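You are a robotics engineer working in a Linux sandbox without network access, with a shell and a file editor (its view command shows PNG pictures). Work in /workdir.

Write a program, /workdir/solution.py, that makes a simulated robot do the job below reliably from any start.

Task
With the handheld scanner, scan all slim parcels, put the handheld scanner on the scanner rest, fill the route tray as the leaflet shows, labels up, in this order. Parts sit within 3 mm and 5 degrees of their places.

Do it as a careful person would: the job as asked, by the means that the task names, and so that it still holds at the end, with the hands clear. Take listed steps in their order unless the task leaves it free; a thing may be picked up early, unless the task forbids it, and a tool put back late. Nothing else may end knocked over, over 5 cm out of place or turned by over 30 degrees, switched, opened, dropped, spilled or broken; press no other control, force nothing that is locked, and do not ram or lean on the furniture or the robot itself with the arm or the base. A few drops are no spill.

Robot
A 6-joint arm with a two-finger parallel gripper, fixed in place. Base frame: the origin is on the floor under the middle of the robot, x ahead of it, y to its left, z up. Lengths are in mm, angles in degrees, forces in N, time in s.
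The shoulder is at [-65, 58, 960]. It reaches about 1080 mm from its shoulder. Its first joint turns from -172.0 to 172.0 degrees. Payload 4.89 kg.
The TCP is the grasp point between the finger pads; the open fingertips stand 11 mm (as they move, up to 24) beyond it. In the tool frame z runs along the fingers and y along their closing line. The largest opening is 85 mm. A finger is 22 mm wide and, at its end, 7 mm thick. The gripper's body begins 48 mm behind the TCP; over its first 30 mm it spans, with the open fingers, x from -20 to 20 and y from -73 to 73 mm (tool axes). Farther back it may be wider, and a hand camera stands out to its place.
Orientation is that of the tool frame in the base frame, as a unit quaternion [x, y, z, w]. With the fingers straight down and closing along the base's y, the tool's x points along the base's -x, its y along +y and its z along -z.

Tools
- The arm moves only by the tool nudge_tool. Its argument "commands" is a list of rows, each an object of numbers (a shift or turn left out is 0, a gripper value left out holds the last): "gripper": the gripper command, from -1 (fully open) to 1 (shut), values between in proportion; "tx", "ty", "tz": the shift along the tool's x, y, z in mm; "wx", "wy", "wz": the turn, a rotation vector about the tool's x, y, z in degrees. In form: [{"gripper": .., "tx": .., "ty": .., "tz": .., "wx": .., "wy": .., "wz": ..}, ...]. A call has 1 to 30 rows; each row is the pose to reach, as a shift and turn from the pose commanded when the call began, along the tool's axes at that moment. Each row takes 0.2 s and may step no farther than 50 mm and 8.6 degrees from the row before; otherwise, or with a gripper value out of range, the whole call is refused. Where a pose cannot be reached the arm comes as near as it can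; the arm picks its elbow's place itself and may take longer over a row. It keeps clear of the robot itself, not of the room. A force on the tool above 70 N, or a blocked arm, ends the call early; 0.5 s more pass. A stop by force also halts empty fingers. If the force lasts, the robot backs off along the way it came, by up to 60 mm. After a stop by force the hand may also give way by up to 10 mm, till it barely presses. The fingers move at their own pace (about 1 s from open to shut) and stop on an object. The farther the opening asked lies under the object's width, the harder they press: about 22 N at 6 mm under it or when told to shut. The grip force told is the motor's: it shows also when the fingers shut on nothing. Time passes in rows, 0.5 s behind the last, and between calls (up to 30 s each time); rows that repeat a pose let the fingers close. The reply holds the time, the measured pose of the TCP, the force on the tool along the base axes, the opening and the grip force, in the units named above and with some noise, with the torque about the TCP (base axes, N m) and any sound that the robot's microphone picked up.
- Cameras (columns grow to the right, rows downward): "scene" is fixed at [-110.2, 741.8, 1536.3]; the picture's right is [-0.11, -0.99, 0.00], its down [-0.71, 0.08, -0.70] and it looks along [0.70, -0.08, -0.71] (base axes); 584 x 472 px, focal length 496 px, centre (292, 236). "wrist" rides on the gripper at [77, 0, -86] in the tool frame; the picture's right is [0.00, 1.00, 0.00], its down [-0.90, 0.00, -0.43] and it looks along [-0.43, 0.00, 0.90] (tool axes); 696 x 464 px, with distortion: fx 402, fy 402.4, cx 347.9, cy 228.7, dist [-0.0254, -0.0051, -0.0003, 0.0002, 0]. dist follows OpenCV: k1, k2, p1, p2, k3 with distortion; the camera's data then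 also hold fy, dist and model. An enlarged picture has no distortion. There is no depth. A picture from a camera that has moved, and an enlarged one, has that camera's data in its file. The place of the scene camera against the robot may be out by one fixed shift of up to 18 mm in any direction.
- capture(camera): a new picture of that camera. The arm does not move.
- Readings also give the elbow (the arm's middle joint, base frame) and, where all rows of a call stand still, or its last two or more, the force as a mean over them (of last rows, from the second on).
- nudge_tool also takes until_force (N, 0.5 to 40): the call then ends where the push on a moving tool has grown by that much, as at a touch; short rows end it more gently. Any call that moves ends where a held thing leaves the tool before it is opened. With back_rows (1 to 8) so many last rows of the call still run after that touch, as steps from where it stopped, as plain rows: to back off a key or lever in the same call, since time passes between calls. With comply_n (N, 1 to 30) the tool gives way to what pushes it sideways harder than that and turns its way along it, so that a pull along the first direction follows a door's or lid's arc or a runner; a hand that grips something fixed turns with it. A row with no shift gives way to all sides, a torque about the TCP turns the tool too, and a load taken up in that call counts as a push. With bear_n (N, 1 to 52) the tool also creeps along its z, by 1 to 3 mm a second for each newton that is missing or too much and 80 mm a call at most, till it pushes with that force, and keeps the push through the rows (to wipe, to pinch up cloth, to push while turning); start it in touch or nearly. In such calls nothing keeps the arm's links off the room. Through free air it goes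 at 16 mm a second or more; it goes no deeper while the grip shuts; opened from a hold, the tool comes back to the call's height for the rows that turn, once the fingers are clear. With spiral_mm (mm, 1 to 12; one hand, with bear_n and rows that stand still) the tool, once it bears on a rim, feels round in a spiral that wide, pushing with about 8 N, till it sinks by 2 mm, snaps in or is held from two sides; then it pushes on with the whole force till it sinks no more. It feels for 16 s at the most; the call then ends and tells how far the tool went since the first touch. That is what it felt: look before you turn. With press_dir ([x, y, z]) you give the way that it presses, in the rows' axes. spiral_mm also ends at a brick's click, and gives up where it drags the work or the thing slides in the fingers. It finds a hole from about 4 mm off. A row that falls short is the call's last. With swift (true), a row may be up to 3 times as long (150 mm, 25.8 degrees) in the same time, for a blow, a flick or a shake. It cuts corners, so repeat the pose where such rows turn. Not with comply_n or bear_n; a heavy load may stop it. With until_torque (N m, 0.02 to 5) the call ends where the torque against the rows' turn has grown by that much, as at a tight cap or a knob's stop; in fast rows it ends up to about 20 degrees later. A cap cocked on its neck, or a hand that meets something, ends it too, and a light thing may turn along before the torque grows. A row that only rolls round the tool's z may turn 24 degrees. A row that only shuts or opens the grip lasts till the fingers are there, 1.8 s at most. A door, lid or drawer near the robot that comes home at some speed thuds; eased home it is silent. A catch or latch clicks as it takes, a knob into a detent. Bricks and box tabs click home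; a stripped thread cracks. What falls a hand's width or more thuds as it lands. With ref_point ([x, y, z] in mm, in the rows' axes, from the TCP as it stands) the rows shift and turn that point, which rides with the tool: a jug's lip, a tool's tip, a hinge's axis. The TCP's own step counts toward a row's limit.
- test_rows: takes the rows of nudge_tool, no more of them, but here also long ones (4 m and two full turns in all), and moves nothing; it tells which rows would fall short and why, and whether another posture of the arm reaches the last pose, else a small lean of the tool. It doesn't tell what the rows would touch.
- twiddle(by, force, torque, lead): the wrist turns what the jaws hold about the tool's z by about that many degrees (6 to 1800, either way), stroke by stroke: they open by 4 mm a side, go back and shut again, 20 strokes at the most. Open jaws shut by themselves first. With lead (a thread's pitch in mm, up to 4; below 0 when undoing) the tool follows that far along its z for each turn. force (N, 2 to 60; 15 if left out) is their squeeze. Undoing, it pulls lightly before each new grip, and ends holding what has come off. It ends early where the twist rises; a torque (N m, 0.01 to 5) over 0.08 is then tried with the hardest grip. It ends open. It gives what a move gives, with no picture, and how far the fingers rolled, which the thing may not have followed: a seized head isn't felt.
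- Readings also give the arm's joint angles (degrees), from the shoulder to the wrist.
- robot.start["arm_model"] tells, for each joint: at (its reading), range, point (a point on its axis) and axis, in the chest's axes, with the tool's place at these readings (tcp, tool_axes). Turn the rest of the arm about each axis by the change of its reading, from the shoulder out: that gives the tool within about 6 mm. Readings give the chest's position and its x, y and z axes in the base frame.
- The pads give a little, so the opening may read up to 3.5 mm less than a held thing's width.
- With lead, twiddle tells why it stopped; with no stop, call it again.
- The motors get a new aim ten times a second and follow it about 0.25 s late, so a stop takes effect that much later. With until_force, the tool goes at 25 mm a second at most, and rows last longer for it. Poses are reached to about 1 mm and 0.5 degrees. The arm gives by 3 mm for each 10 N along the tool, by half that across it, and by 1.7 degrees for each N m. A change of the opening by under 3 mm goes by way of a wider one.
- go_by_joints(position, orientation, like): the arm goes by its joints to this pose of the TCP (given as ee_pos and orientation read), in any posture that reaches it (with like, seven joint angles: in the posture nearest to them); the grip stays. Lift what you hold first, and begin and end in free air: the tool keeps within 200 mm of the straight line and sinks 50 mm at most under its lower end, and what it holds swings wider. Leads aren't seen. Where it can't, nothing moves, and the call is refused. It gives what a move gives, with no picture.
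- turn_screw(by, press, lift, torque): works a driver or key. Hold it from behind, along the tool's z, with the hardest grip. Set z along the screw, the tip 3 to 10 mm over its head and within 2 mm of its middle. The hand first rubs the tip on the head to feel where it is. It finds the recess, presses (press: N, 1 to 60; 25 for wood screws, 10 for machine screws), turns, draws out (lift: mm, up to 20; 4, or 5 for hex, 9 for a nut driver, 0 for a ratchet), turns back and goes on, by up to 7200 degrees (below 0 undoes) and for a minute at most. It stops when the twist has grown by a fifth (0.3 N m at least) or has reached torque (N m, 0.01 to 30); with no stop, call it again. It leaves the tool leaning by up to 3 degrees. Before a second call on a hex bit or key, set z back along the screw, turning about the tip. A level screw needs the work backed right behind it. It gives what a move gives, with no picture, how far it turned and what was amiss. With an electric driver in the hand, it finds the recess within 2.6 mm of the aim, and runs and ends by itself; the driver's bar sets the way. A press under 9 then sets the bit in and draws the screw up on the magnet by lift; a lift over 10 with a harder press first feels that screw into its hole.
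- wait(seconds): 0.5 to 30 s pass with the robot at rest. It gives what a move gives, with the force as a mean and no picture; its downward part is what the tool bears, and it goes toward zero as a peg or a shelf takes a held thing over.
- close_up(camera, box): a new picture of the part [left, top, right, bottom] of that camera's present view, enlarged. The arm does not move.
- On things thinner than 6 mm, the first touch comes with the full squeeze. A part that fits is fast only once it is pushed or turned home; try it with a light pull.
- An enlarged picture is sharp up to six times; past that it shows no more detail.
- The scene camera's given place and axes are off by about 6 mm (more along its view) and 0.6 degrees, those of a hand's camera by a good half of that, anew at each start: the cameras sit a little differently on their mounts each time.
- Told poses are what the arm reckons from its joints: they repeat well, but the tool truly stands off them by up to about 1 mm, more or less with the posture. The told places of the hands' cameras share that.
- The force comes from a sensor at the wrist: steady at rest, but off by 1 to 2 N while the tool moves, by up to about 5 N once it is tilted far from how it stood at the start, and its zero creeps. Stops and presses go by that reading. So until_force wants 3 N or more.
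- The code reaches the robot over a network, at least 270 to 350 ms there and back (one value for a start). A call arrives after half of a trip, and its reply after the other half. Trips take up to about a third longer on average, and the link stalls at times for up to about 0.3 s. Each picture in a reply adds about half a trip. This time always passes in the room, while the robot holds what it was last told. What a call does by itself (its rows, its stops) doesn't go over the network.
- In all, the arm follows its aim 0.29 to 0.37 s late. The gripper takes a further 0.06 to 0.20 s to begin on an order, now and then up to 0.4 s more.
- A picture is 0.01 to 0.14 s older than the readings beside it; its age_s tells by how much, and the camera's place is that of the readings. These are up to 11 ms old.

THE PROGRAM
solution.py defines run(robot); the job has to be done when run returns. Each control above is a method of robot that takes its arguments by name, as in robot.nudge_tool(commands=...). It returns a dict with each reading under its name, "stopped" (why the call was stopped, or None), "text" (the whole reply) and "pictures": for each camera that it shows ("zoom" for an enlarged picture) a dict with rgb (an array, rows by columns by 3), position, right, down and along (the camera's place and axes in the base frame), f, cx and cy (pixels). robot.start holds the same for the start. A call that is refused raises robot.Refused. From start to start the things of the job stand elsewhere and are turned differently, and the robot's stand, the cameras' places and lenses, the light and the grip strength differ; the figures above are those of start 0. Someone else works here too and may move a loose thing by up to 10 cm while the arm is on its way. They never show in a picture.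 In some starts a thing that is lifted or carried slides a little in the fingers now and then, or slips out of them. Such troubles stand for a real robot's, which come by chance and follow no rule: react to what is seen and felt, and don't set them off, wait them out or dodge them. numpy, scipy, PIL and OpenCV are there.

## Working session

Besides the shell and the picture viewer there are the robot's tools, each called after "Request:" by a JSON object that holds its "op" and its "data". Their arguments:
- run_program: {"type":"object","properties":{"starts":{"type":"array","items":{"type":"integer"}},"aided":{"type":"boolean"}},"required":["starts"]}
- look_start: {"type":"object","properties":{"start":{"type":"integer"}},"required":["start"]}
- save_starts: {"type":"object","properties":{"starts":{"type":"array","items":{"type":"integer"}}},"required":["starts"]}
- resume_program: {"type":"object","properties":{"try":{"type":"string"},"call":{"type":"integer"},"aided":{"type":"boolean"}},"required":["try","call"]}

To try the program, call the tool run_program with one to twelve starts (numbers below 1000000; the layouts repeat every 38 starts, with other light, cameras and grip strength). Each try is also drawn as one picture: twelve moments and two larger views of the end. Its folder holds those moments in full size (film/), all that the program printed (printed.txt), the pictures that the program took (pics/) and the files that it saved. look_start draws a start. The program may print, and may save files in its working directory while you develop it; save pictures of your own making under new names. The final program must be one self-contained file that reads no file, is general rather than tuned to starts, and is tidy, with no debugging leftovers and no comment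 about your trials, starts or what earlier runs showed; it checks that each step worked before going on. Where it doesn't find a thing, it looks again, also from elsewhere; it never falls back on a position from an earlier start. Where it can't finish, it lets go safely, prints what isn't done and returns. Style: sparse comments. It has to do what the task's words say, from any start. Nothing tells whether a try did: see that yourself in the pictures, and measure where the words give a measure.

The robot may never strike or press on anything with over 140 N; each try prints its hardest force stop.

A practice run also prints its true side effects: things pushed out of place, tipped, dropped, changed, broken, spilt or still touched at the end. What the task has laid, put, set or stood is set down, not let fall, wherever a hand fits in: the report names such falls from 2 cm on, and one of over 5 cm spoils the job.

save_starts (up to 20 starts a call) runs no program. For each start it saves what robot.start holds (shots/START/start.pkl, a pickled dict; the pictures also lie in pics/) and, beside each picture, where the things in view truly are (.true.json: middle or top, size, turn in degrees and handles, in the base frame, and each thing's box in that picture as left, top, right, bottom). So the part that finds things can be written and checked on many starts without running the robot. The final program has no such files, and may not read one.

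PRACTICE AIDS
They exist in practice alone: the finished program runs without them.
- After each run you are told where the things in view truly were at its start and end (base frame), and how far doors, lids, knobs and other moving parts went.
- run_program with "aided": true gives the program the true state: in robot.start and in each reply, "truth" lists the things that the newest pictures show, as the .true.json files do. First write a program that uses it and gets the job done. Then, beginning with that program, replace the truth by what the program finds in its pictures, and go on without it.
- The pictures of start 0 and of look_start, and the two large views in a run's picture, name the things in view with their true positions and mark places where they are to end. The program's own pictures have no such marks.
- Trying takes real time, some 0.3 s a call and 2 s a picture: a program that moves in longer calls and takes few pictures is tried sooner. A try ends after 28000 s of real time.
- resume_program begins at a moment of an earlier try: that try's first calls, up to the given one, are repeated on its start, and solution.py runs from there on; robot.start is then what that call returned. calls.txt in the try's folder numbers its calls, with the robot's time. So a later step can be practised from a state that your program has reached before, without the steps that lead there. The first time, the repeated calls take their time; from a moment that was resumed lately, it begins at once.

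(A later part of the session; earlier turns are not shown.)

View /workdir/tmp/a.png

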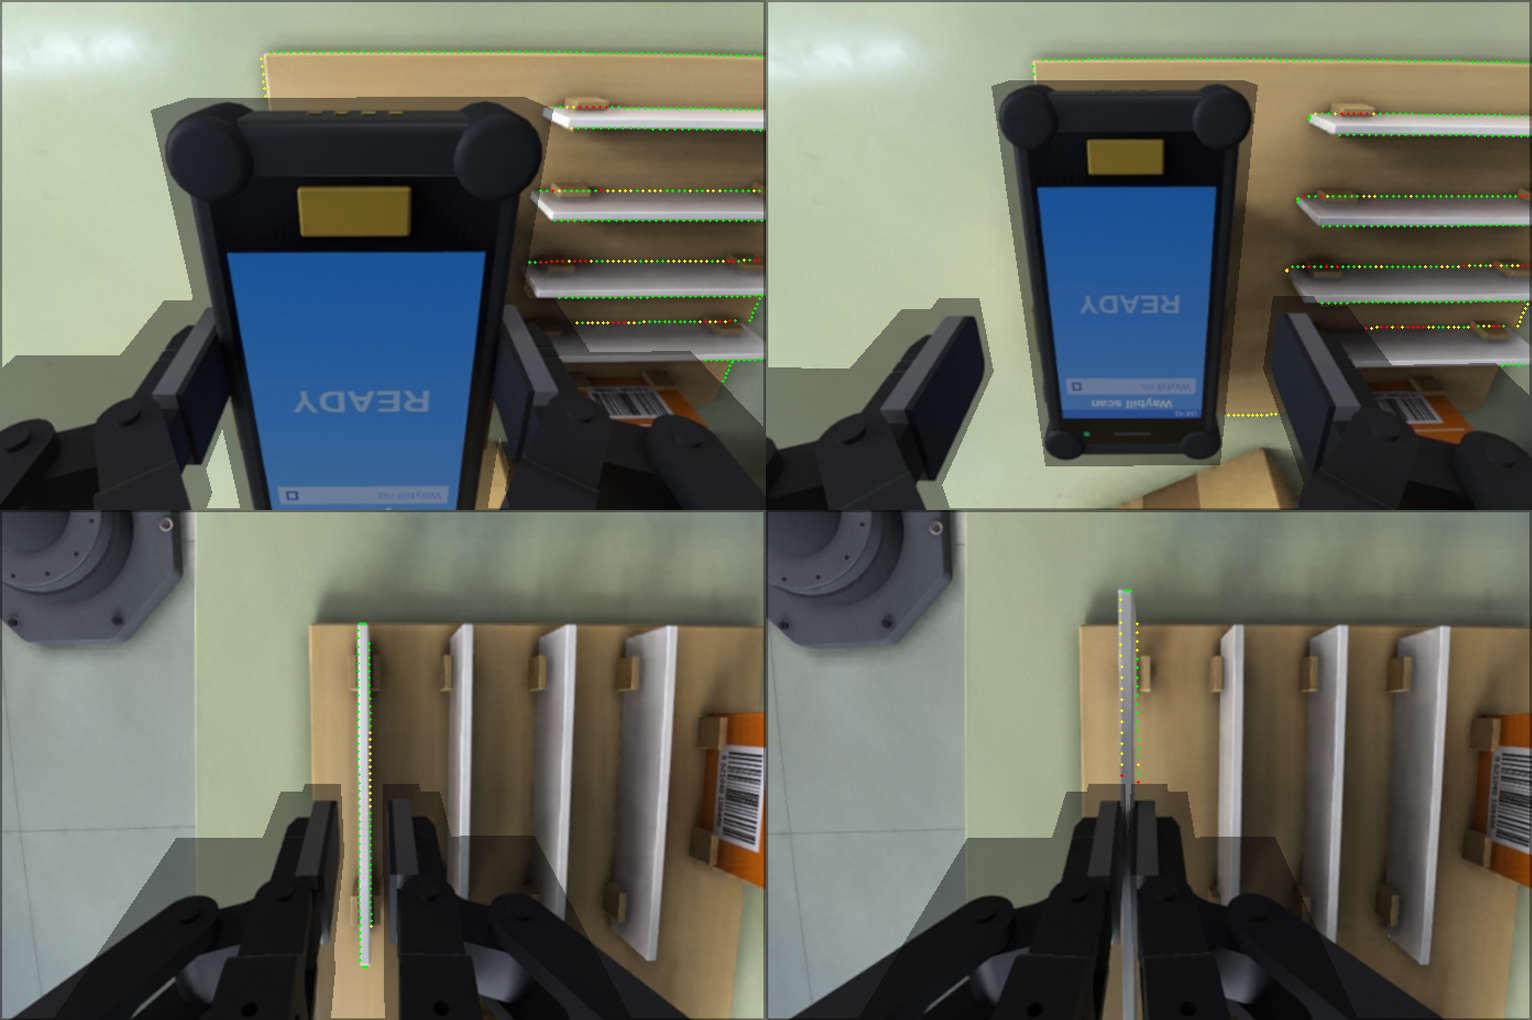

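```bash
cd /workdir; cat build.sh; wc -l src/*.py dev/*.py; cat src/10_base.py src/20_vision.py
```

```text
#!/bin/sh
cd /workdir; cat src/*.py > solution.py
[ "$1" = dev ] && cat dev/debug.py >> solution.py
[ -n "$2" ] && cat "$2" >> solution.py
python3 -m py_compile solution.py && rm -rf __pycache__; wc -l solution.py
  103 src/10_base.py
  231 src/20_vision.py
  195 src/25_things.py
  112 src/30_arm.py
  330 src/40_job.py
   27 dev/cal5.py
   53 dev/debug.py
   25 dev/e1.py
   43 dev/ld.py
   58 dev/lib0.py
   10 dev/ocr.py
   11 dev/t.py
   56 dev/v0.py
   16 dev/vis.py
 1270 total
"""Scan the slim parcels, put the scanner back and fill the route tray as the leaflet shows."""
from collections import namedtuple
from itertools import product

import cv2
import numpy as np
from scipy.ndimage import gaussian_filter1d
from scipy.optimize import least_squares
from scipy.spatial.transform import Rotation

# Millimetres and degrees. A part's frame lies in the middle of its top face with x along its length.
# The frames of tray and stand lie in the middle of their floors, x to the right and y to the back.
DESK = 750.0
TRAY_FLOOR, TRAY_DEPTH = DESK + 6, 30.0
BOARD_TOP = DESK + 9
SCANNER, DIVIDER, CARD = (160.0, 76.0, 18.5), (137.0, 4.0, 30.0), (70.0, 3.0, 75.0)
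REST, PARKING = (90.0, -17.0, 69.5, 90.0), (72.0, 0.0, 18.5, 97.0)
DIVIDER_RACK, CARD_RACK = [(-60.0, y) for y in (-80.0, -40.0, 0.0, 40.0)], (-60.0, 80.0)
SLOTS, POCKET = [(-72.0, 38.0), (-72.0, -38.0), (72.0, 38.0), (72.0, -38.0)], (0.0, 121.0)

Kind = namedtuple("Kind", "size cell body tape")
PARCELS = {  # in the leaflet's order
    "K-37": Kind((122, 53, 62), (-72, -76), (64, 91, 65), (95, 71, 42)),
    "K-22": Kind((120, 52, 52), (-72, 0), (153, 154, 155), (138, 112, 58)),
    "K-14": Kind((124, 54, 58), (-72, 76), (118, 95, 63), (83, 60, 37)),
    "M-41": Kind((120, 53, 60), (72, -76), (43, 43, 47), (162, 97, 22)),
    "M-18": Kind((124, 52, 56), (72, 0), (115, 52, 45), (135, 108, 56)),
    "M-05": Kind((121, 54, 54), (72, 76), (145, 123, 46), (77, 58, 39)),
}
PAPER, BLUE, GREEN, WOOD = (178, 183, 195), (35, 62, 155), (125, 135, 105), (135, 105, 62)
SCREEN, YELLOW, BLACK = (65, 145, 230), (195, 160, 65), (25, 27, 32)


class Trouble(Exception):
    """A step did not go as it should."""


def twist(v):
    """A shift and a rotation vector as a 4x4 pose."""
    pose = np.eye(4)
    pose[:3, :3] = Rotation.from_rotvec(v[3:], degrees=True).as_matrix()
    pose[:3, 3] = v[:3]
    return pose


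def untwist(pose):
    return np.r_[pose[:3, 3], Rotation.from_matrix(pose[:3, :3]).as_rotvec(degrees=True)]


def frame(x=0.0, y=0.0, z=0.0, yaw=0.0):
    return twist([x, y, z, 0, 0, yaw])


def pitch(angle):
    return twist([0, 0, 0, 0, angle, 0])


def roll(angle):
    return twist([0, 0, 0, angle, 0, 0])


def between(a, b):
    """Pose b in the frame of pose a."""
    return np.linalg.solve(a, b)


def blend(a, b, share):
    return a @ twist(untwist(between(a, b)) * share)


def apply(pose, points):
    return np.asarray(points, float) @ pose[:3, :3].T + pose[:3, 3]


def raised(pose, height):
    return frame(z=height) @ pose


def yaw_of(pose):
    return np.degrees(np.arctan2(-pose[0, 1], pose[1, 1]))


def near(a, b, distance, angle):
    v = untwist(between(a, b))
    return np.linalg.norm(v[:3]) <= distance and np.linalg.norm(v[3:]) <= angle


def corners(xs, ys, zs):
    return np.array(list(product(xs, ys, zs)), float)


def box_distance(points, pose, size):
    """Signed distance from a box that hangs below a pose."""
    local = apply(np.linalg.inv(pose), points) + (0, 0, size[2] / 2)
    excess = np.abs(local) - np.divide(size, 2)
    return np.linalg.norm(np.maximum(excess, 0), axis=-1) + np.minimum(excess.max(-1), 0)


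def fingertip(opening):
    """How far the fingertips stand beyond the TCP."""
    return np.sqrt(57.15 ** 2 - (opening / 2 - 5.5) ** 2) - 32.6


# ---------------------------------------------------------------- seeing

Edges = namedtuple("Edges", "points normals tangents contrast")
Fit = namedtuple("Fit", "pose share count")
FLAT, UPRIGHT, GRIPPED, FREE = [0, 1, 5], [0, 1, 2, 5], [0, 1, 2, 4, 5], [0, 1, 2, 3, 4, 5]  # axes that a fit may move


class View:
    """A picture and its camera. `mount` corrects the camera's told pose."""

    def __init__(self, picture, mount=np.eye(4)):
        self.rgb = np.asarray(picture["rgb"], np.float32)
        axes = np.column_stack([picture["right"], picture["down"], picture["along"]])
        self.told = np.eye(4)
        self.told[:3, :3] = Rotation.from_matrix(axes).as_matrix()
        self.told[:3, 3] = picture["position"]
        self.pose = self.told @ mount
        self.focal = np.array([picture["f"], picture.get("fy", picture["f"])], float)
        self.centre = np.array([picture["cx"], picture["cy"]], float) - 0.5
        self.distortion = np.asarray(picture.get("dist", np.zeros(5)), float)
        self.clear = np.zeros(self.rgb.shape[:2], np.uint8)
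        self.clear[2:-2, 2:-2] = 1

    def project(self, points, pose=None):
        pose = self.pose if pose is None else pose
        local = (points - pose[:3, 3]) @ pose[:3, :3]
        depth = np.maximum(local[..., 2], 1.0)
        x, y = local[..., 0] / depth, local[..., 1] / depth
        k1, k2, p1, p2, k3 = self.distortion
        r2 = np.minimum(x * x + y * y, 2.0)
        k = 1 + r2 * (k1 + r2 * (k2 + r2 * k3))
        bent = np.stack([x * k + 2 * p1 * x * y + p2 * (r2 + 2 * x * x),
                         y * k + 2 * p2 * x * y + p1 * (r2 + 2 * y * y)], -1)
        return np.clip(bent * self.focal + self.centre, -9999, 9999)

    def hide(self, points):
        """Marks what lies behind the convex hull of the points as not seen."""
        cv2.fillConvexPoly(self.clear, cv2.convexHull(self.project(points).round().astype(np.int32)), 0)

    def hide_hand(self, tool, opening):
        tip, half = fingertip(opening), opening / 2
        for side in (-1, 1):
            self.hide(apply(tool, corners((-13, 13), (side * (half - 1), side * (half + 10)), (tip - 40, tip + 2))))
            self.hide(apply(tool, corners((-16, 16), (side * (half + 5), side * (half + 15)), (tip - 45, tip - 8))))
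            self.hide(apply(tool, corners((-21, 21), (side * (half - 1), side * (half + 32)), (-55, tip - 37))))

    def sample(self, points, blur=0.0):
        """Colours at a 2-d array of points, and whether each is seen."""
        uv = self.project(points).astype(np.float32)
        rgb = cv2.GaussianBlur(self.rgb, (0, 0), blur) if blur > 0.4 else self.rgb
        return (cv2.remap(rgb, uv, None, cv2.INTER_CUBIC, borderMode=cv2.BORDER_REPLICATE),
                cv2.remap(self.clear, uv, None, cv2.INTER_NEAREST) > 0)

    def flat(self, pose, half_x, half_y, step):
        """The picture laid on the xy plane of a pose: columns along x, rows along y."""
        x, y = np.meshgrid(np.arange(-half_x, half_x + step / 2, step), np.arange(-half_y, half_y + step / 2, step))
        pixels = step * self.focal[0] / np.linalg.norm(pose[:3, 3] - self.pose[:3, 3])
        return self.sample(apply(pose, np.stack([x, y, 0 * x], -1)), 0.4 * pixels)


def tone(rgb):
    return np.log(np.maximum(rgb, 0) + 25.0).astype(np.float32)


def woodiness(rgb):
    shade = tone(rgb)
    return np.clip(shade[..., :1] - shade[..., 1:2], 0.0, 0.12)


def paint(patches, step):
    """Draws (x, y, width, height, colour) patches; the first one sets the size."""
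    half = [int(side / 2 / step) for side in patches[0][2:4]]
    x, y = np.meshgrid(*((np.arange((2 * n + 1) * 4) - (4 * n + 1.5)) * step / 4 for n in half))
    canvas = np.zeros(x.shape + (3,), np.float32) + np.float32(patches[0][4])
    for cx, cy, width, height, colour in patches[1:]:
        canvas[(abs(x - cx) <= width / 2) & (abs(y - cy) <= height / 2)] = colour
    return cv2.resize(canvas, None, fx=0.25, fy=0.25, interpolation=cv2.INTER_AREA)


def search(view, around, radius, turns, patches, step, feature=tone):
    """The best few matches of a flat pattern near a pose, as (score, pose)."""
    pattern = feature(paint(patches, step))
    rows, columns, reach = pattern.shape[0] // 2, pattern.shape[1] // 2, round(radius / step)
    matches = []
    for turn in turns:
        pose = around @ frame(yaw=turn)
        rgb, seen = view.flat(pose, (columns + reach) * step, (rows + reach) * step, step)
        if seen.sum() < rows * columns:
            continue
        weight = cv2.GaussianBlur(seen.astype(np.float32), (0, 0), 4)[..., None] + 1e-3
        nearby = cv2.GaussianBlur(rgb * seen[..., None], (0, 0), 4) + 1e-3 * rgb[seen].mean(0)
        rgb[~seen] = (nearby / weight)[~seen]
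        scores = np.nan_to_num(cv2.matchTemplate(feature(rgb), pattern, cv2.TM_CCOEFF_NORMED))
        scores[cv2.blur(seen.astype(np.float32), pattern.shape[1::-1])[rows:-rows, columns:-columns] < 0.55] = 0
        peaks = (scores == cv2.dilate(scores, np.ones((9, 9)))) & (scores > 0.25)
        matches += [(scores[row, column], pose, (column - reach) * step, (row - reach) * step)
                    for row, column in zip(*np.nonzero(peaks))]
    best = []
    for score, pose, x, y in sorted(matches, key=lambda match: -match[0])[:150]:
        pose = pose @ frame(x, y)
        if len(best) < 6 and not any(near(pose, other, 25, 40) for _, other in best):
            best.append((score, pose))
    return best


def lettering(code):
    """A code in bold letters as the scanner shows it."""
    cells = []
    for letter in code:
        canvas = np.zeros((140, 140), np.uint8)
        cv2.putText(canvas, letter, (20, 110), cv2.FONT_HERSHEY_SIMPLEX, 3.5, 255, 14)
        x, y, width, height = cv2.boundingRect(canvas)
        glyph = canvas[y:y + height, x:x + width]
        if letter == "-":
            glyph = np.pad(glyph, ((3 * height, 3 * height // 2), (0, 0)))
        if letter == "1":
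            glyph = np.pad(glyph, ((0, 0), (0, width // 2)))
            glyph[-14:] = 255
        ink, left, right = {"-": (12, 2, 1), "M": (32, 3, 3)}.get(letter, (30, 3, 0) if letter.isalpha() else (22, 2, 1))
        cells.append(np.pad(cv2.resize(glyph, (ink, 32), interpolation=cv2.INTER_AREA), ((3, 3), (left, right))))
    return np.float32(np.hstack(cells))


def read_code(band, codes):
    """Which of the codes stands in a picture of white text on blue, or None."""
    text = cv2.GaussianBlur(band[..., 0], (0, 0), 1.5)

    def score(code):
        letters = cv2.GaussianBlur(lettering(code), (0, 0), 2.0)
        return max(cv2.matchTemplate(text, cv2.resize(letters, None, fx=size, fy=size), cv2.TM_CCOEFF_NORMED).max()
                   for size in (0.94, 0.97, 1.0, 1.03, 1.06))

    best = max(codes, key=score)
    return best if score(best) > 0.78 else None


def line(start, end, normal, inner, outer, spacing=3.0):
    """Sample points on an edge whose colour goes from inner to outer along the normal."""
    start, end = np.asarray(start, float), np.asarray(end, float)
    length = np.linalg.norm(end - start)
    count = max(3, int(length / spacing))
    contrast = np.subtract(inner, outer)
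    return Edges(np.linspace(start, end, count), np.tile(np.asarray(normal, float), (count, 1)),
                 np.tile((end - start) / length, (count, 1)), np.tile(contrast / np.linalg.norm(contrast), (count, 1)))


def join(parts):
    return Edges(*(np.concatenate(field) for field in zip(*parts)))


def outline(x, y, width, height, inner, outer, top=0.0, bottom=None, eye=None, spacing=3.0):
    """A rectangle's edges or, with bottom and eye, a box's outline as seen from the eye."""
    parts = []
    for nx, ny in ((1, 0), (-1, 0), (0, 1), (0, -1)):
        middle = np.array([x + nx * width / 2, y + ny * height / 2, top])
        if eye is not None and (eye - middle) @ (nx, ny, 0) > 0:
            middle[2] = bottom
        half = (height if nx else width) / 2
        along = np.array([ny, nx, 0]) * (half - min(2.5, half * 0.6))
        parts.append(line(middle - along, middle + along, (nx, ny, 0), inner, outer, spacing))
    return join(parts)


def find_edges(view, pose, edges, reach):
    """Looks for each edge point within reach (mm): (seen, found, pixels, normals in the picture)."""
    points, normals = apply(pose, edges.points), edges.normals @ pose[:3, :3].T
    pixels = view.project(points)
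    along = view.project(points + edges.tangents @ pose[:3, :3].T) - pixels
    across = np.stack([along[:, 1], -along[:, 0]], 1)
    across /= np.linalg.norm(across, axis=1, keepdims=True) + 1e-9
    scale = np.abs(((view.project(points + normals) - pixels) * across).sum(1))
    step = 0.33 / np.maximum(scale, 0.05)
    count = int(np.clip(reach / np.median(step), 4, 150)) + 5
    offsets = np.arange(-count, count + 1) * step[:, None]
    rgb, seen = view.sample(points[:, None] + offsets[..., None] * normals[:, None])
    profile = np.einsum("ijk,ik->ij", rgb, edges.contrast)
    slope = -gaussian_filter1d(profile, 2.5, axis=1, order=1) * seen
    slope, offsets = slope[:, 4:-4], offsets[:, 4:-4]
    peaks = (slope[:, 1:-1] >= slope[:, :-2]) & (slope[:, 1:-1] > slope[:, 2:])
    nearness = 1 - 0.5 * np.linspace(-1, 1, peaks.shape[1]) ** 2
    best = np.argmax(slope[:, 1:-1] * peaks * nearness, 1) + 1
    rows = np.arange(len(best))
    before, peak, after = (slope[rows, best + k] for k in (-1, 0, 1))
    shift = offsets[rows, best] + step * 0.5 * (before - after) / np.minimum(before - 2 * peak + after, -1e-6)
    seen = seen[:, count - 4:count + 5].all(1) & (scale > 0.15)
    found = seen & peaks[rows, best - 1] & (peak > 0.8)
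    return seen, found, view.project(points + shift[:, None] * normals), across


def fit(view, pose, model, free=FLAT, reaches=(6.0, 3.0, 1.5)):
    """Moves a pose until the edges of model(eye) lie on the picture's."""
    for reach in reaches:
        edges = model(between(pose, view.pose)[:3, 3])
        seen, found, pixels, across = find_edges(view, pose, edges, reach)
        if found.sum() < 12:
            return Fit(pose, 0.0, 0)

        def moved(values, start=pose):
            v = np.zeros(6)
            v[free] = values
            return start @ twist(v)

        def misses(values):
            shown = view.project(apply(moved(values), edges.points[found]))
            return np.r_[((shown - pixels[found]) * across[found]).sum(1), 0.03 * values]

        result = least_squares(misses, np.zeros(len(free)), loss="cauchy", f_scale=reach / 4, x_scale=1.0)
        pose = moved(result.x)
    per_mm = view.focal[0] / np.linalg.norm(pose[:3, 3] - view.pose[:3, 3])
    count = int((np.abs(result.fun[:found.sum()]) < max(0.8, 0.4 * per_mm)).sum())
    return Fit(pose, count / seen.sum(), count)


def calibrate(views, poses, start, edges):
    """The camera's true seat on the hand and the target's pose, from views of one level target."""
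    values = np.zeros(9)
    for reach in (3.0, 1.5):
        sightings = [find_edges(view, pose, edges, reach) for view, pose in zip(views, poses)]

        def misses(v):
            points, mount = apply(start @ frame(v[6], v[7], 0, v[8]), edges.points), twist(v[:6])
            return np.concatenate([((view.project(points[found], view.told @ mount) - pixels[found]) * across[found]).sum(1)
                                   for view, (_, found, pixels, across) in zip(views, sightings)] + [0.3 * v[3:6]])

        values = least_squares(misses, values, loss="soft_l1", f_scale=reach / 4).x
        poses = [start @ frame(values[6], values[7], 0, values[8])] * len(views)
        for view in views:
            view.pose = view.told @ twist(values[:6])
    return twist(values[:6]), poses[0]
```

```bash
cd /workdir; cat src/25_things.py src/30_arm.py
```

```text
# ---------------------------------------------------------------- the things

class Thing:
    """Something that the program finds, with its last known pose."""
    free, free_in_hand, least = UPRIGHT, GRIPPED, 30
    spare, lift = 14.0, 50.0  # added opening of the fingers; height from which it is approached
    descent = [(5.0, 5.0)]  # (height, step) stages of lowering it

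    def __init__(self, name, size):
        self.name, self.size, self.pose = name, size, None

    def edges(self, eye):
        raise NotImplementedError

    def candidates(self, view, around, radius):
        return []

    def confirm(self, view, pose):
        """The pose if the picture shows this very thing there, or None."""
        return pose

    def shift_to(self, pose):
        self.pose = pose

    def track(self, view, start=None, free=None, reaches=(6.0, 3.0, 1.5)):
        """Refines the pose from a picture; tells whether the thing was seen."""
        result = fit(view, self.pose if start is None else start, self.edges, free or self.free, reaches)
        pose = self.confirm(view, result.pose) if result.share > 0.6 and result.count >= self.least else None
        if pose is not None:
            self.shift_to(pose)
        return pose is not None

    def find(self, view, around, radius, free=None):
        return any(self.track(view, pose, free, (10.0, 5.0, 3.0, 1.5))
                   for _, pose in self.candidates(view, around, radius))

    def hull(self):
        length, width, height = self.size
        return corners((-length / 2 - 2, length / 2 + 2), (-width / 2 - 2, width / 2 + 2), (1, -height))


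class Holder(Thing):
    """Tray or stand; what it holds goes along with it, hides some edges and adds its own."""
    free, least = FLAT, 50
    fixtures = []

    def __init__(self, name):
        super().__init__(name, None)
        self.parts = {}

    def shift_to(self, pose):
        self.pose = pose
        for part, place in self.parts.items():
            part.pose = pose @ place

    def solids(self, without=None):
        return self.fixtures + [(place, part.size) for part, place in self.parts.items() if part is not without]

    def with_parts(self, edges, eye):
        groups = [(None, edges)]
        for part, place in self.parts.items():
            own = part.edges(apply(np.linalg.inv(place), eye))
            turn = place[:3, :3].T
            groups.append((part, Edges(apply(place, own.points), own.normals @ turn, own.tangents @ turn, own.contrast)))
        kept = []
        for part, group in groups:
            rays = eye - group.points
            rays /= np.linalg.norm(rays, axis=1, keepdims=True)
            path = group.points[:, None] + rays[:, None] * np.arange(4, 90, 5)[:, None]
            clear = np.ones(len(rays), bool)
            for place, size in self.solids(part):
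                clear &= box_distance(path, place, size).min(1) > 1.5
            kept.append(Edges(*(field[clear] for field in group)))
        return join(kept)


class Tray(Holder):
    fixtures = ([(frame(x, 0, TRAY_DEPTH), (4, 232, TRAY_DEPTH)) for x in (-144, 0, 144)]
                + [(frame(0, y, TRAY_DEPTH), (292, 4, TRAY_DEPTH)) for y in (-114, 114)])
    pattern = ([(0, 0, 330, 280, GREEN), (0, 0, 296, 236, BLUE), (*POCKET, 78, 12, BLUE)]
               + [(*kind.cell, 70, 30, (130, 135, 145)) for kind in PARCELS.values()])

    def confirm(self, view, pose):
        return frame(*pose[:2, 3], TRAY_FLOOR, yaw_of(pose))

    @staticmethod
    def labels():
        return join([outline(*kind.cell, 70.3, 30.4, PAPER, BLUE) for kind in PARCELS.values()])

    def edges(self, eye):
        return join([self.with_parts(self.labels(), eye),
                     outline(0, 0, 292, 232, BLUE, GREEN, TRAY_DEPTH - 0.5, -6, eye, 5)])

    @staticmethod
    def facing(view, pose):
        """The pose, turned so that the pocket lies at its back."""
        def blueness(turn):
            rgb, seen = view.flat(pose @ frame(yaw=turn) @ frame(*POCKET, TRAY_DEPTH), 35, 3, 1.0)
            return np.mean((tone(rgb) @ (-1, 0, 1) > 0.25) * seen + 0.5 * ~seen)

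        return pose @ frame(yaw=max((0, 180), key=blueness))

    def candidates(self, view, around, radius, turns=range(-45, 46, 5)):
        middle = raised(around, 9)
        return [(score, raised(pose, -9)) for score, pose in search(view, middle, radius, turns, self.pattern, 6)]


class Stand(Holder):
    fixtures = [(frame(90, -17, 51), (76, 100, 51))]
    pattern = [(0, 0, 310, 250, GREEN), (0, 0, 270, 210, WOOD), (100, -17, 90, 180, (130, 122, 85))]

    def edges(self, eye):
        return self.with_parts(outline(0, 0, 270, 210, (1, 0, 0), (0, 0.8, 0.2), 0, -9, eye), eye)

    def candidates(self, view, around, radius):
        return search(view, around, radius, range(-45, 46, 5), self.pattern, 5, woodiness)


class Scanner(Thing):
    pattern = [(0, 0, 156, 76, BLACK), (1.5, 0, 103, 60, SCREEN), (35, 0, 8, 54, (160, 190, 235)),
               (-60, 0, 11, 24, YELLOW)]

    def edges(self, eye):
        return join([outline(1.5, 0, 103, 60, SCREEN, BLACK), outline(-60, 0, 11, 24, YELLOW, BLACK, 1)])

    def candidates(self, view, around, radius):
        return search(view, around, radius, range(-180, 180, 8), self.pattern, 4)

    def shown_code(self, view):
        band, _ = view.flat(self.pose @ frame(-4.5, 14, 0, -90), 14.5, 7, 0.225)
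        return read_code(band[::-1], PARCELS)


class Sheet(Thing):
    """A divider or the card, standing on edge."""
    free, free_in_hand, least = FLAT, [0], 14
    spare, lift = 11.0, 45.0
    descent = [(34.0, 4.0), (22.0, 1.0), (5.0, 3.0)]

    def __init__(self, name, size, contrast):
        super().__init__(name, size)
        self.contrast = contrast

    def edges(self, eye):
        length, width, height = self.size
        return outline(0, 0, length, width, self.contrast, (0, 0, 0), 0, -height, eye)


class Parcel(Thing):
    lift = 72.0
    print_marks = [(0, 11, 38, 9, (110, 112, 120)), (-14, -2.5, 17, 9, (95, 97, 105)), (21, -16, 18, 8, (115, 117, 125))]

    def __init__(self, code):
        self.code, self.kind = code, PARCELS[code]
        super().__init__(f"parcel {code}", self.kind.size)
        body, tape, reach = self.kind.body, self.kind.tape, self.size[0] / 2 - 3
        lines = []
        for side in (-1, 1):
            lines += [line((side * 33, -11, 0), (side * 33, 11, 0), (side, 0, 0), PAPER, tape, 1.5),
                      line((-30, side * 24.5, 0), (30, side * 24.5, 0), (0, side, 0), PAPER, body)]
            for end in (-1, 1):
                lines += [line((end * 36, side * 13, 0), (end * reach, side * 13, 0), (0, side, 0), tape, body, 2),
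                          line((end * 33, side * 15, 0), (end * 33, side * 22, 0), (end, 0, 0), PAPER, body, 1.5)]
        self.lines = join(lines)

    def edges(self, eye):
        return self.lines

    def candidates(self, view, around, radius):
        length, width, _ = self.size
        pattern = [(0, 0, length - 2, width - 1, self.kind.body), (0, 0, length, 26, self.kind.tape),
                   (0, 0, 66, 49, PAPER), (0, 0, 56, 40, (150, 154, 165))]
        return search(view, around, radius, range(-88, 89, 8), pattern, 4)

    def confirm(self, view, pose):
        """Checks the colours and turns the frame so that the label's print stands upright."""
        rgb, seen = view.flat(pose, 56, 23, 1.0)
        x, y = np.meshgrid(np.abs(np.arange(-56, 57)), np.abs(np.arange(-23, 24)))
        areas = [seen & area for area in (x < 31, (x > 37) & (y > 15), (x > 37) & (y < 11))]
        if min(area.sum() for area in areas) < 40:
            return None
        paper = np.percentile(rgb[areas[0]], 85, axis=0)
        colours = tone(np.array([np.median(rgb[area], axis=0) for area in areas[1:]]) * PAPER / paper)

        def misfit(code):
            difference = colours - tone(np.array([PARCELS[code].body, PARCELS[code].tape]))
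            return difference.var(axis=1) @ (1, 0.3) + 0.05 * difference[0].mean() ** 2

        if min(PARCELS, key=misfit) != self.code or misfit(self.code) > 0.03:
            return None
        marks = paint([(0, 0, 112, 46, PAPER)] + self.print_marks, 1.0)[..., 1]
        upright = np.corrcoef((marks - marks[::-1, ::-1])[areas[0]], rgb[..., 1][areas[0]])[0, 1] >= 0
        return pose if upright else pose @ frame(yaw=180)


# ---------------------------------------------------------------- the arm

DOWN = pitch(180)
ARM_ROOT = np.array([60.0, 0.0, 960.0])
FULL_OPENING = 85.0


def posture(tool):
    """The arm's stretch and the angles of its first and last joint for a pose of the tool."""
    wrist = tool[:3, 3] - 242 * tool[:3, 2] - ARM_ROOT
    first = np.arctan2(wrist[1], wrist[0]) - np.arcsin(min(1.0, 134 / np.hypot(*wrist[:2])))
    ahead = np.array([np.cos(first), np.sin(first), 0])
    link = np.cross(tool[:3, 2], (-ahead[1], ahead[0], 0))
    link /= np.linalg.norm(link)
    end = wrist - 100 * link
    last = np.arctan2(tool[:3, 1] @ link, -tool[:3, 0] @ link)
    return np.hypot(end @ ahead, end[2]), np.degrees(first), np.degrees(last)


def reachable(tool):
    stretch, _, last = posture(tool)
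    return stretch <= 813 and abs(last) <= 171


def drawn_in(tool):
    """The pose, brought towards the robot until it lies well within reach."""
    outward = tool[:2, 3] - ARM_ROOT[:2]
    for _ in range(100):
        if posture(tool)[0] <= 800:
            break
        tool = frame(*(-5 * outward / np.linalg.norm(outward))) @ tool
    return tool


def swing(start, goal):
    """Waypoints between two poses that turn the last joint within its range."""
    yaws = []
    for pose in (start, goal):
        _, first, last = posture(pose)
        yaws.append(yaw_of(pose) + 360 * round((first - last - yaw_of(pose)) / 360))
    leans = [frame(yaw=-yaw) @ frame(*-pose[:3, 3]) @ pose for yaw, pose in zip(yaws, (start, goal))]
    count = 2 + int(abs(yaws[1] - yaws[0]) / 30)
    return [drawn_in(frame(*(start[:3, 3] + (goal[:3, 3] - start[:3, 3]) * share), yaws[0] + (yaws[1] - yaws[0]) * share)
                     @ blend(*leans, share)) for share in np.linspace(0, 1, count + 1)]


def hand_points(opening):
    """Points on the outside of fingers, gripper body and camera, in the tool frame."""
    half, tip = opening / 2, fingertip(opening)
    profile = np.array([(11, half + 7, tip), (11, half + 8, tip - 12), (8, half + 14, tip - 20), (8, half + 23, tip - 37),
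                        (14, half + 33, tip - 49), (20, max(64, half + 33), -66)])
    flank = np.concatenate([np.linspace(a, b, 4) for a, b in zip(profile, profile[1:])])
    return np.concatenate([flank * (x, y, 1) for x in (-1, 0, 1) for y in (-1, 1)]
                          + [corners((-60, -40), (-30, -15, 0, 15, 30), (-60,)),
                             corners((62, 95), (-25, 0, 25), (-75,)), corners((-20, 20), (-15, 0, 15), (-48,))])


class Arm:
    def __init__(self, robot):
        self.robot = robot
        self.mount = np.eye(4)
        self.take(robot.start)
        self.tool_from_camera = between(View(robot.start["pictures"]["wrist"]).told, self.pose)

    def take(self, reply):
        self.pose = np.eye(4)
        self.pose[:3, :3] = Rotation.from_quat(reply["orientation"]).as_matrix()
        self.pose[:3, 3] = reply["ee_pos"]
        self.opening, self.stopped = reply["width"], reply["stopped"]

    def follow(self, goals, step, **options):
        """Goes through the poses; tells whether it came to the last without a stop."""
        poses, start = [], self.pose
        for goal in goals:
            turn = np.linalg.norm(untwist(between(start, goal))[3:])
            count = int(np.ceil(max(np.linalg.norm(goal[:3, 3] - start[:3, 3]) / step, turn / 7, 1e-3)))
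            poses += [blend(start, goal, (k + 1) / count) for k in range(count)]
            start = goal
        for first in range(0, len(poses), 20):
            part = poses[first:first + 20]
            rows = [dict(zip(("tx", "ty", "tz", "wx", "wy", "wz"), untwist(between(self.pose, pose)).tolist()))
                    for pose in part + [part[-1]] * 2]
            self.take(self.robot.nudge_tool(commands=rows, **options))
            if self.stopped or not near(self.pose, part[-1], 15, 3):
                return False
        return True

    def move(self, *goals, step=30.0):
        if not self.follow(goals, step):
            raise Trouble(f"the arm stopped short ({self.stopped or 'out of reach'})")

    def settle(self, goal):
        for _ in range(2):
            if not near(self.pose, goal, 0.4, 0.25):
                self.move(goal, step=10)

    def feel(self, goal, step, force=4.0):
        """Goes towards a pose until it touches; tells how far it stayed from it."""
        self.follow([goal], step, until_force=force)
        return np.linalg.norm(self.pose[:3, 3] - goal[:3, 3])

    def grip(self, opening):
        command = float(np.clip(1 - 2 * opening / FULL_OPENING, -1, 1))
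        self.take(self.robot.nudge_tool(commands=[{"gripper": command}]))

    def view(self):
        view = View(self.robot.capture(camera="wrist")["pictures"]["wrist"], self.mount)
        self.pose = view.told @ self.tool_from_camera
        view.hide_hand(self.pose, self.opening)
        return view
```

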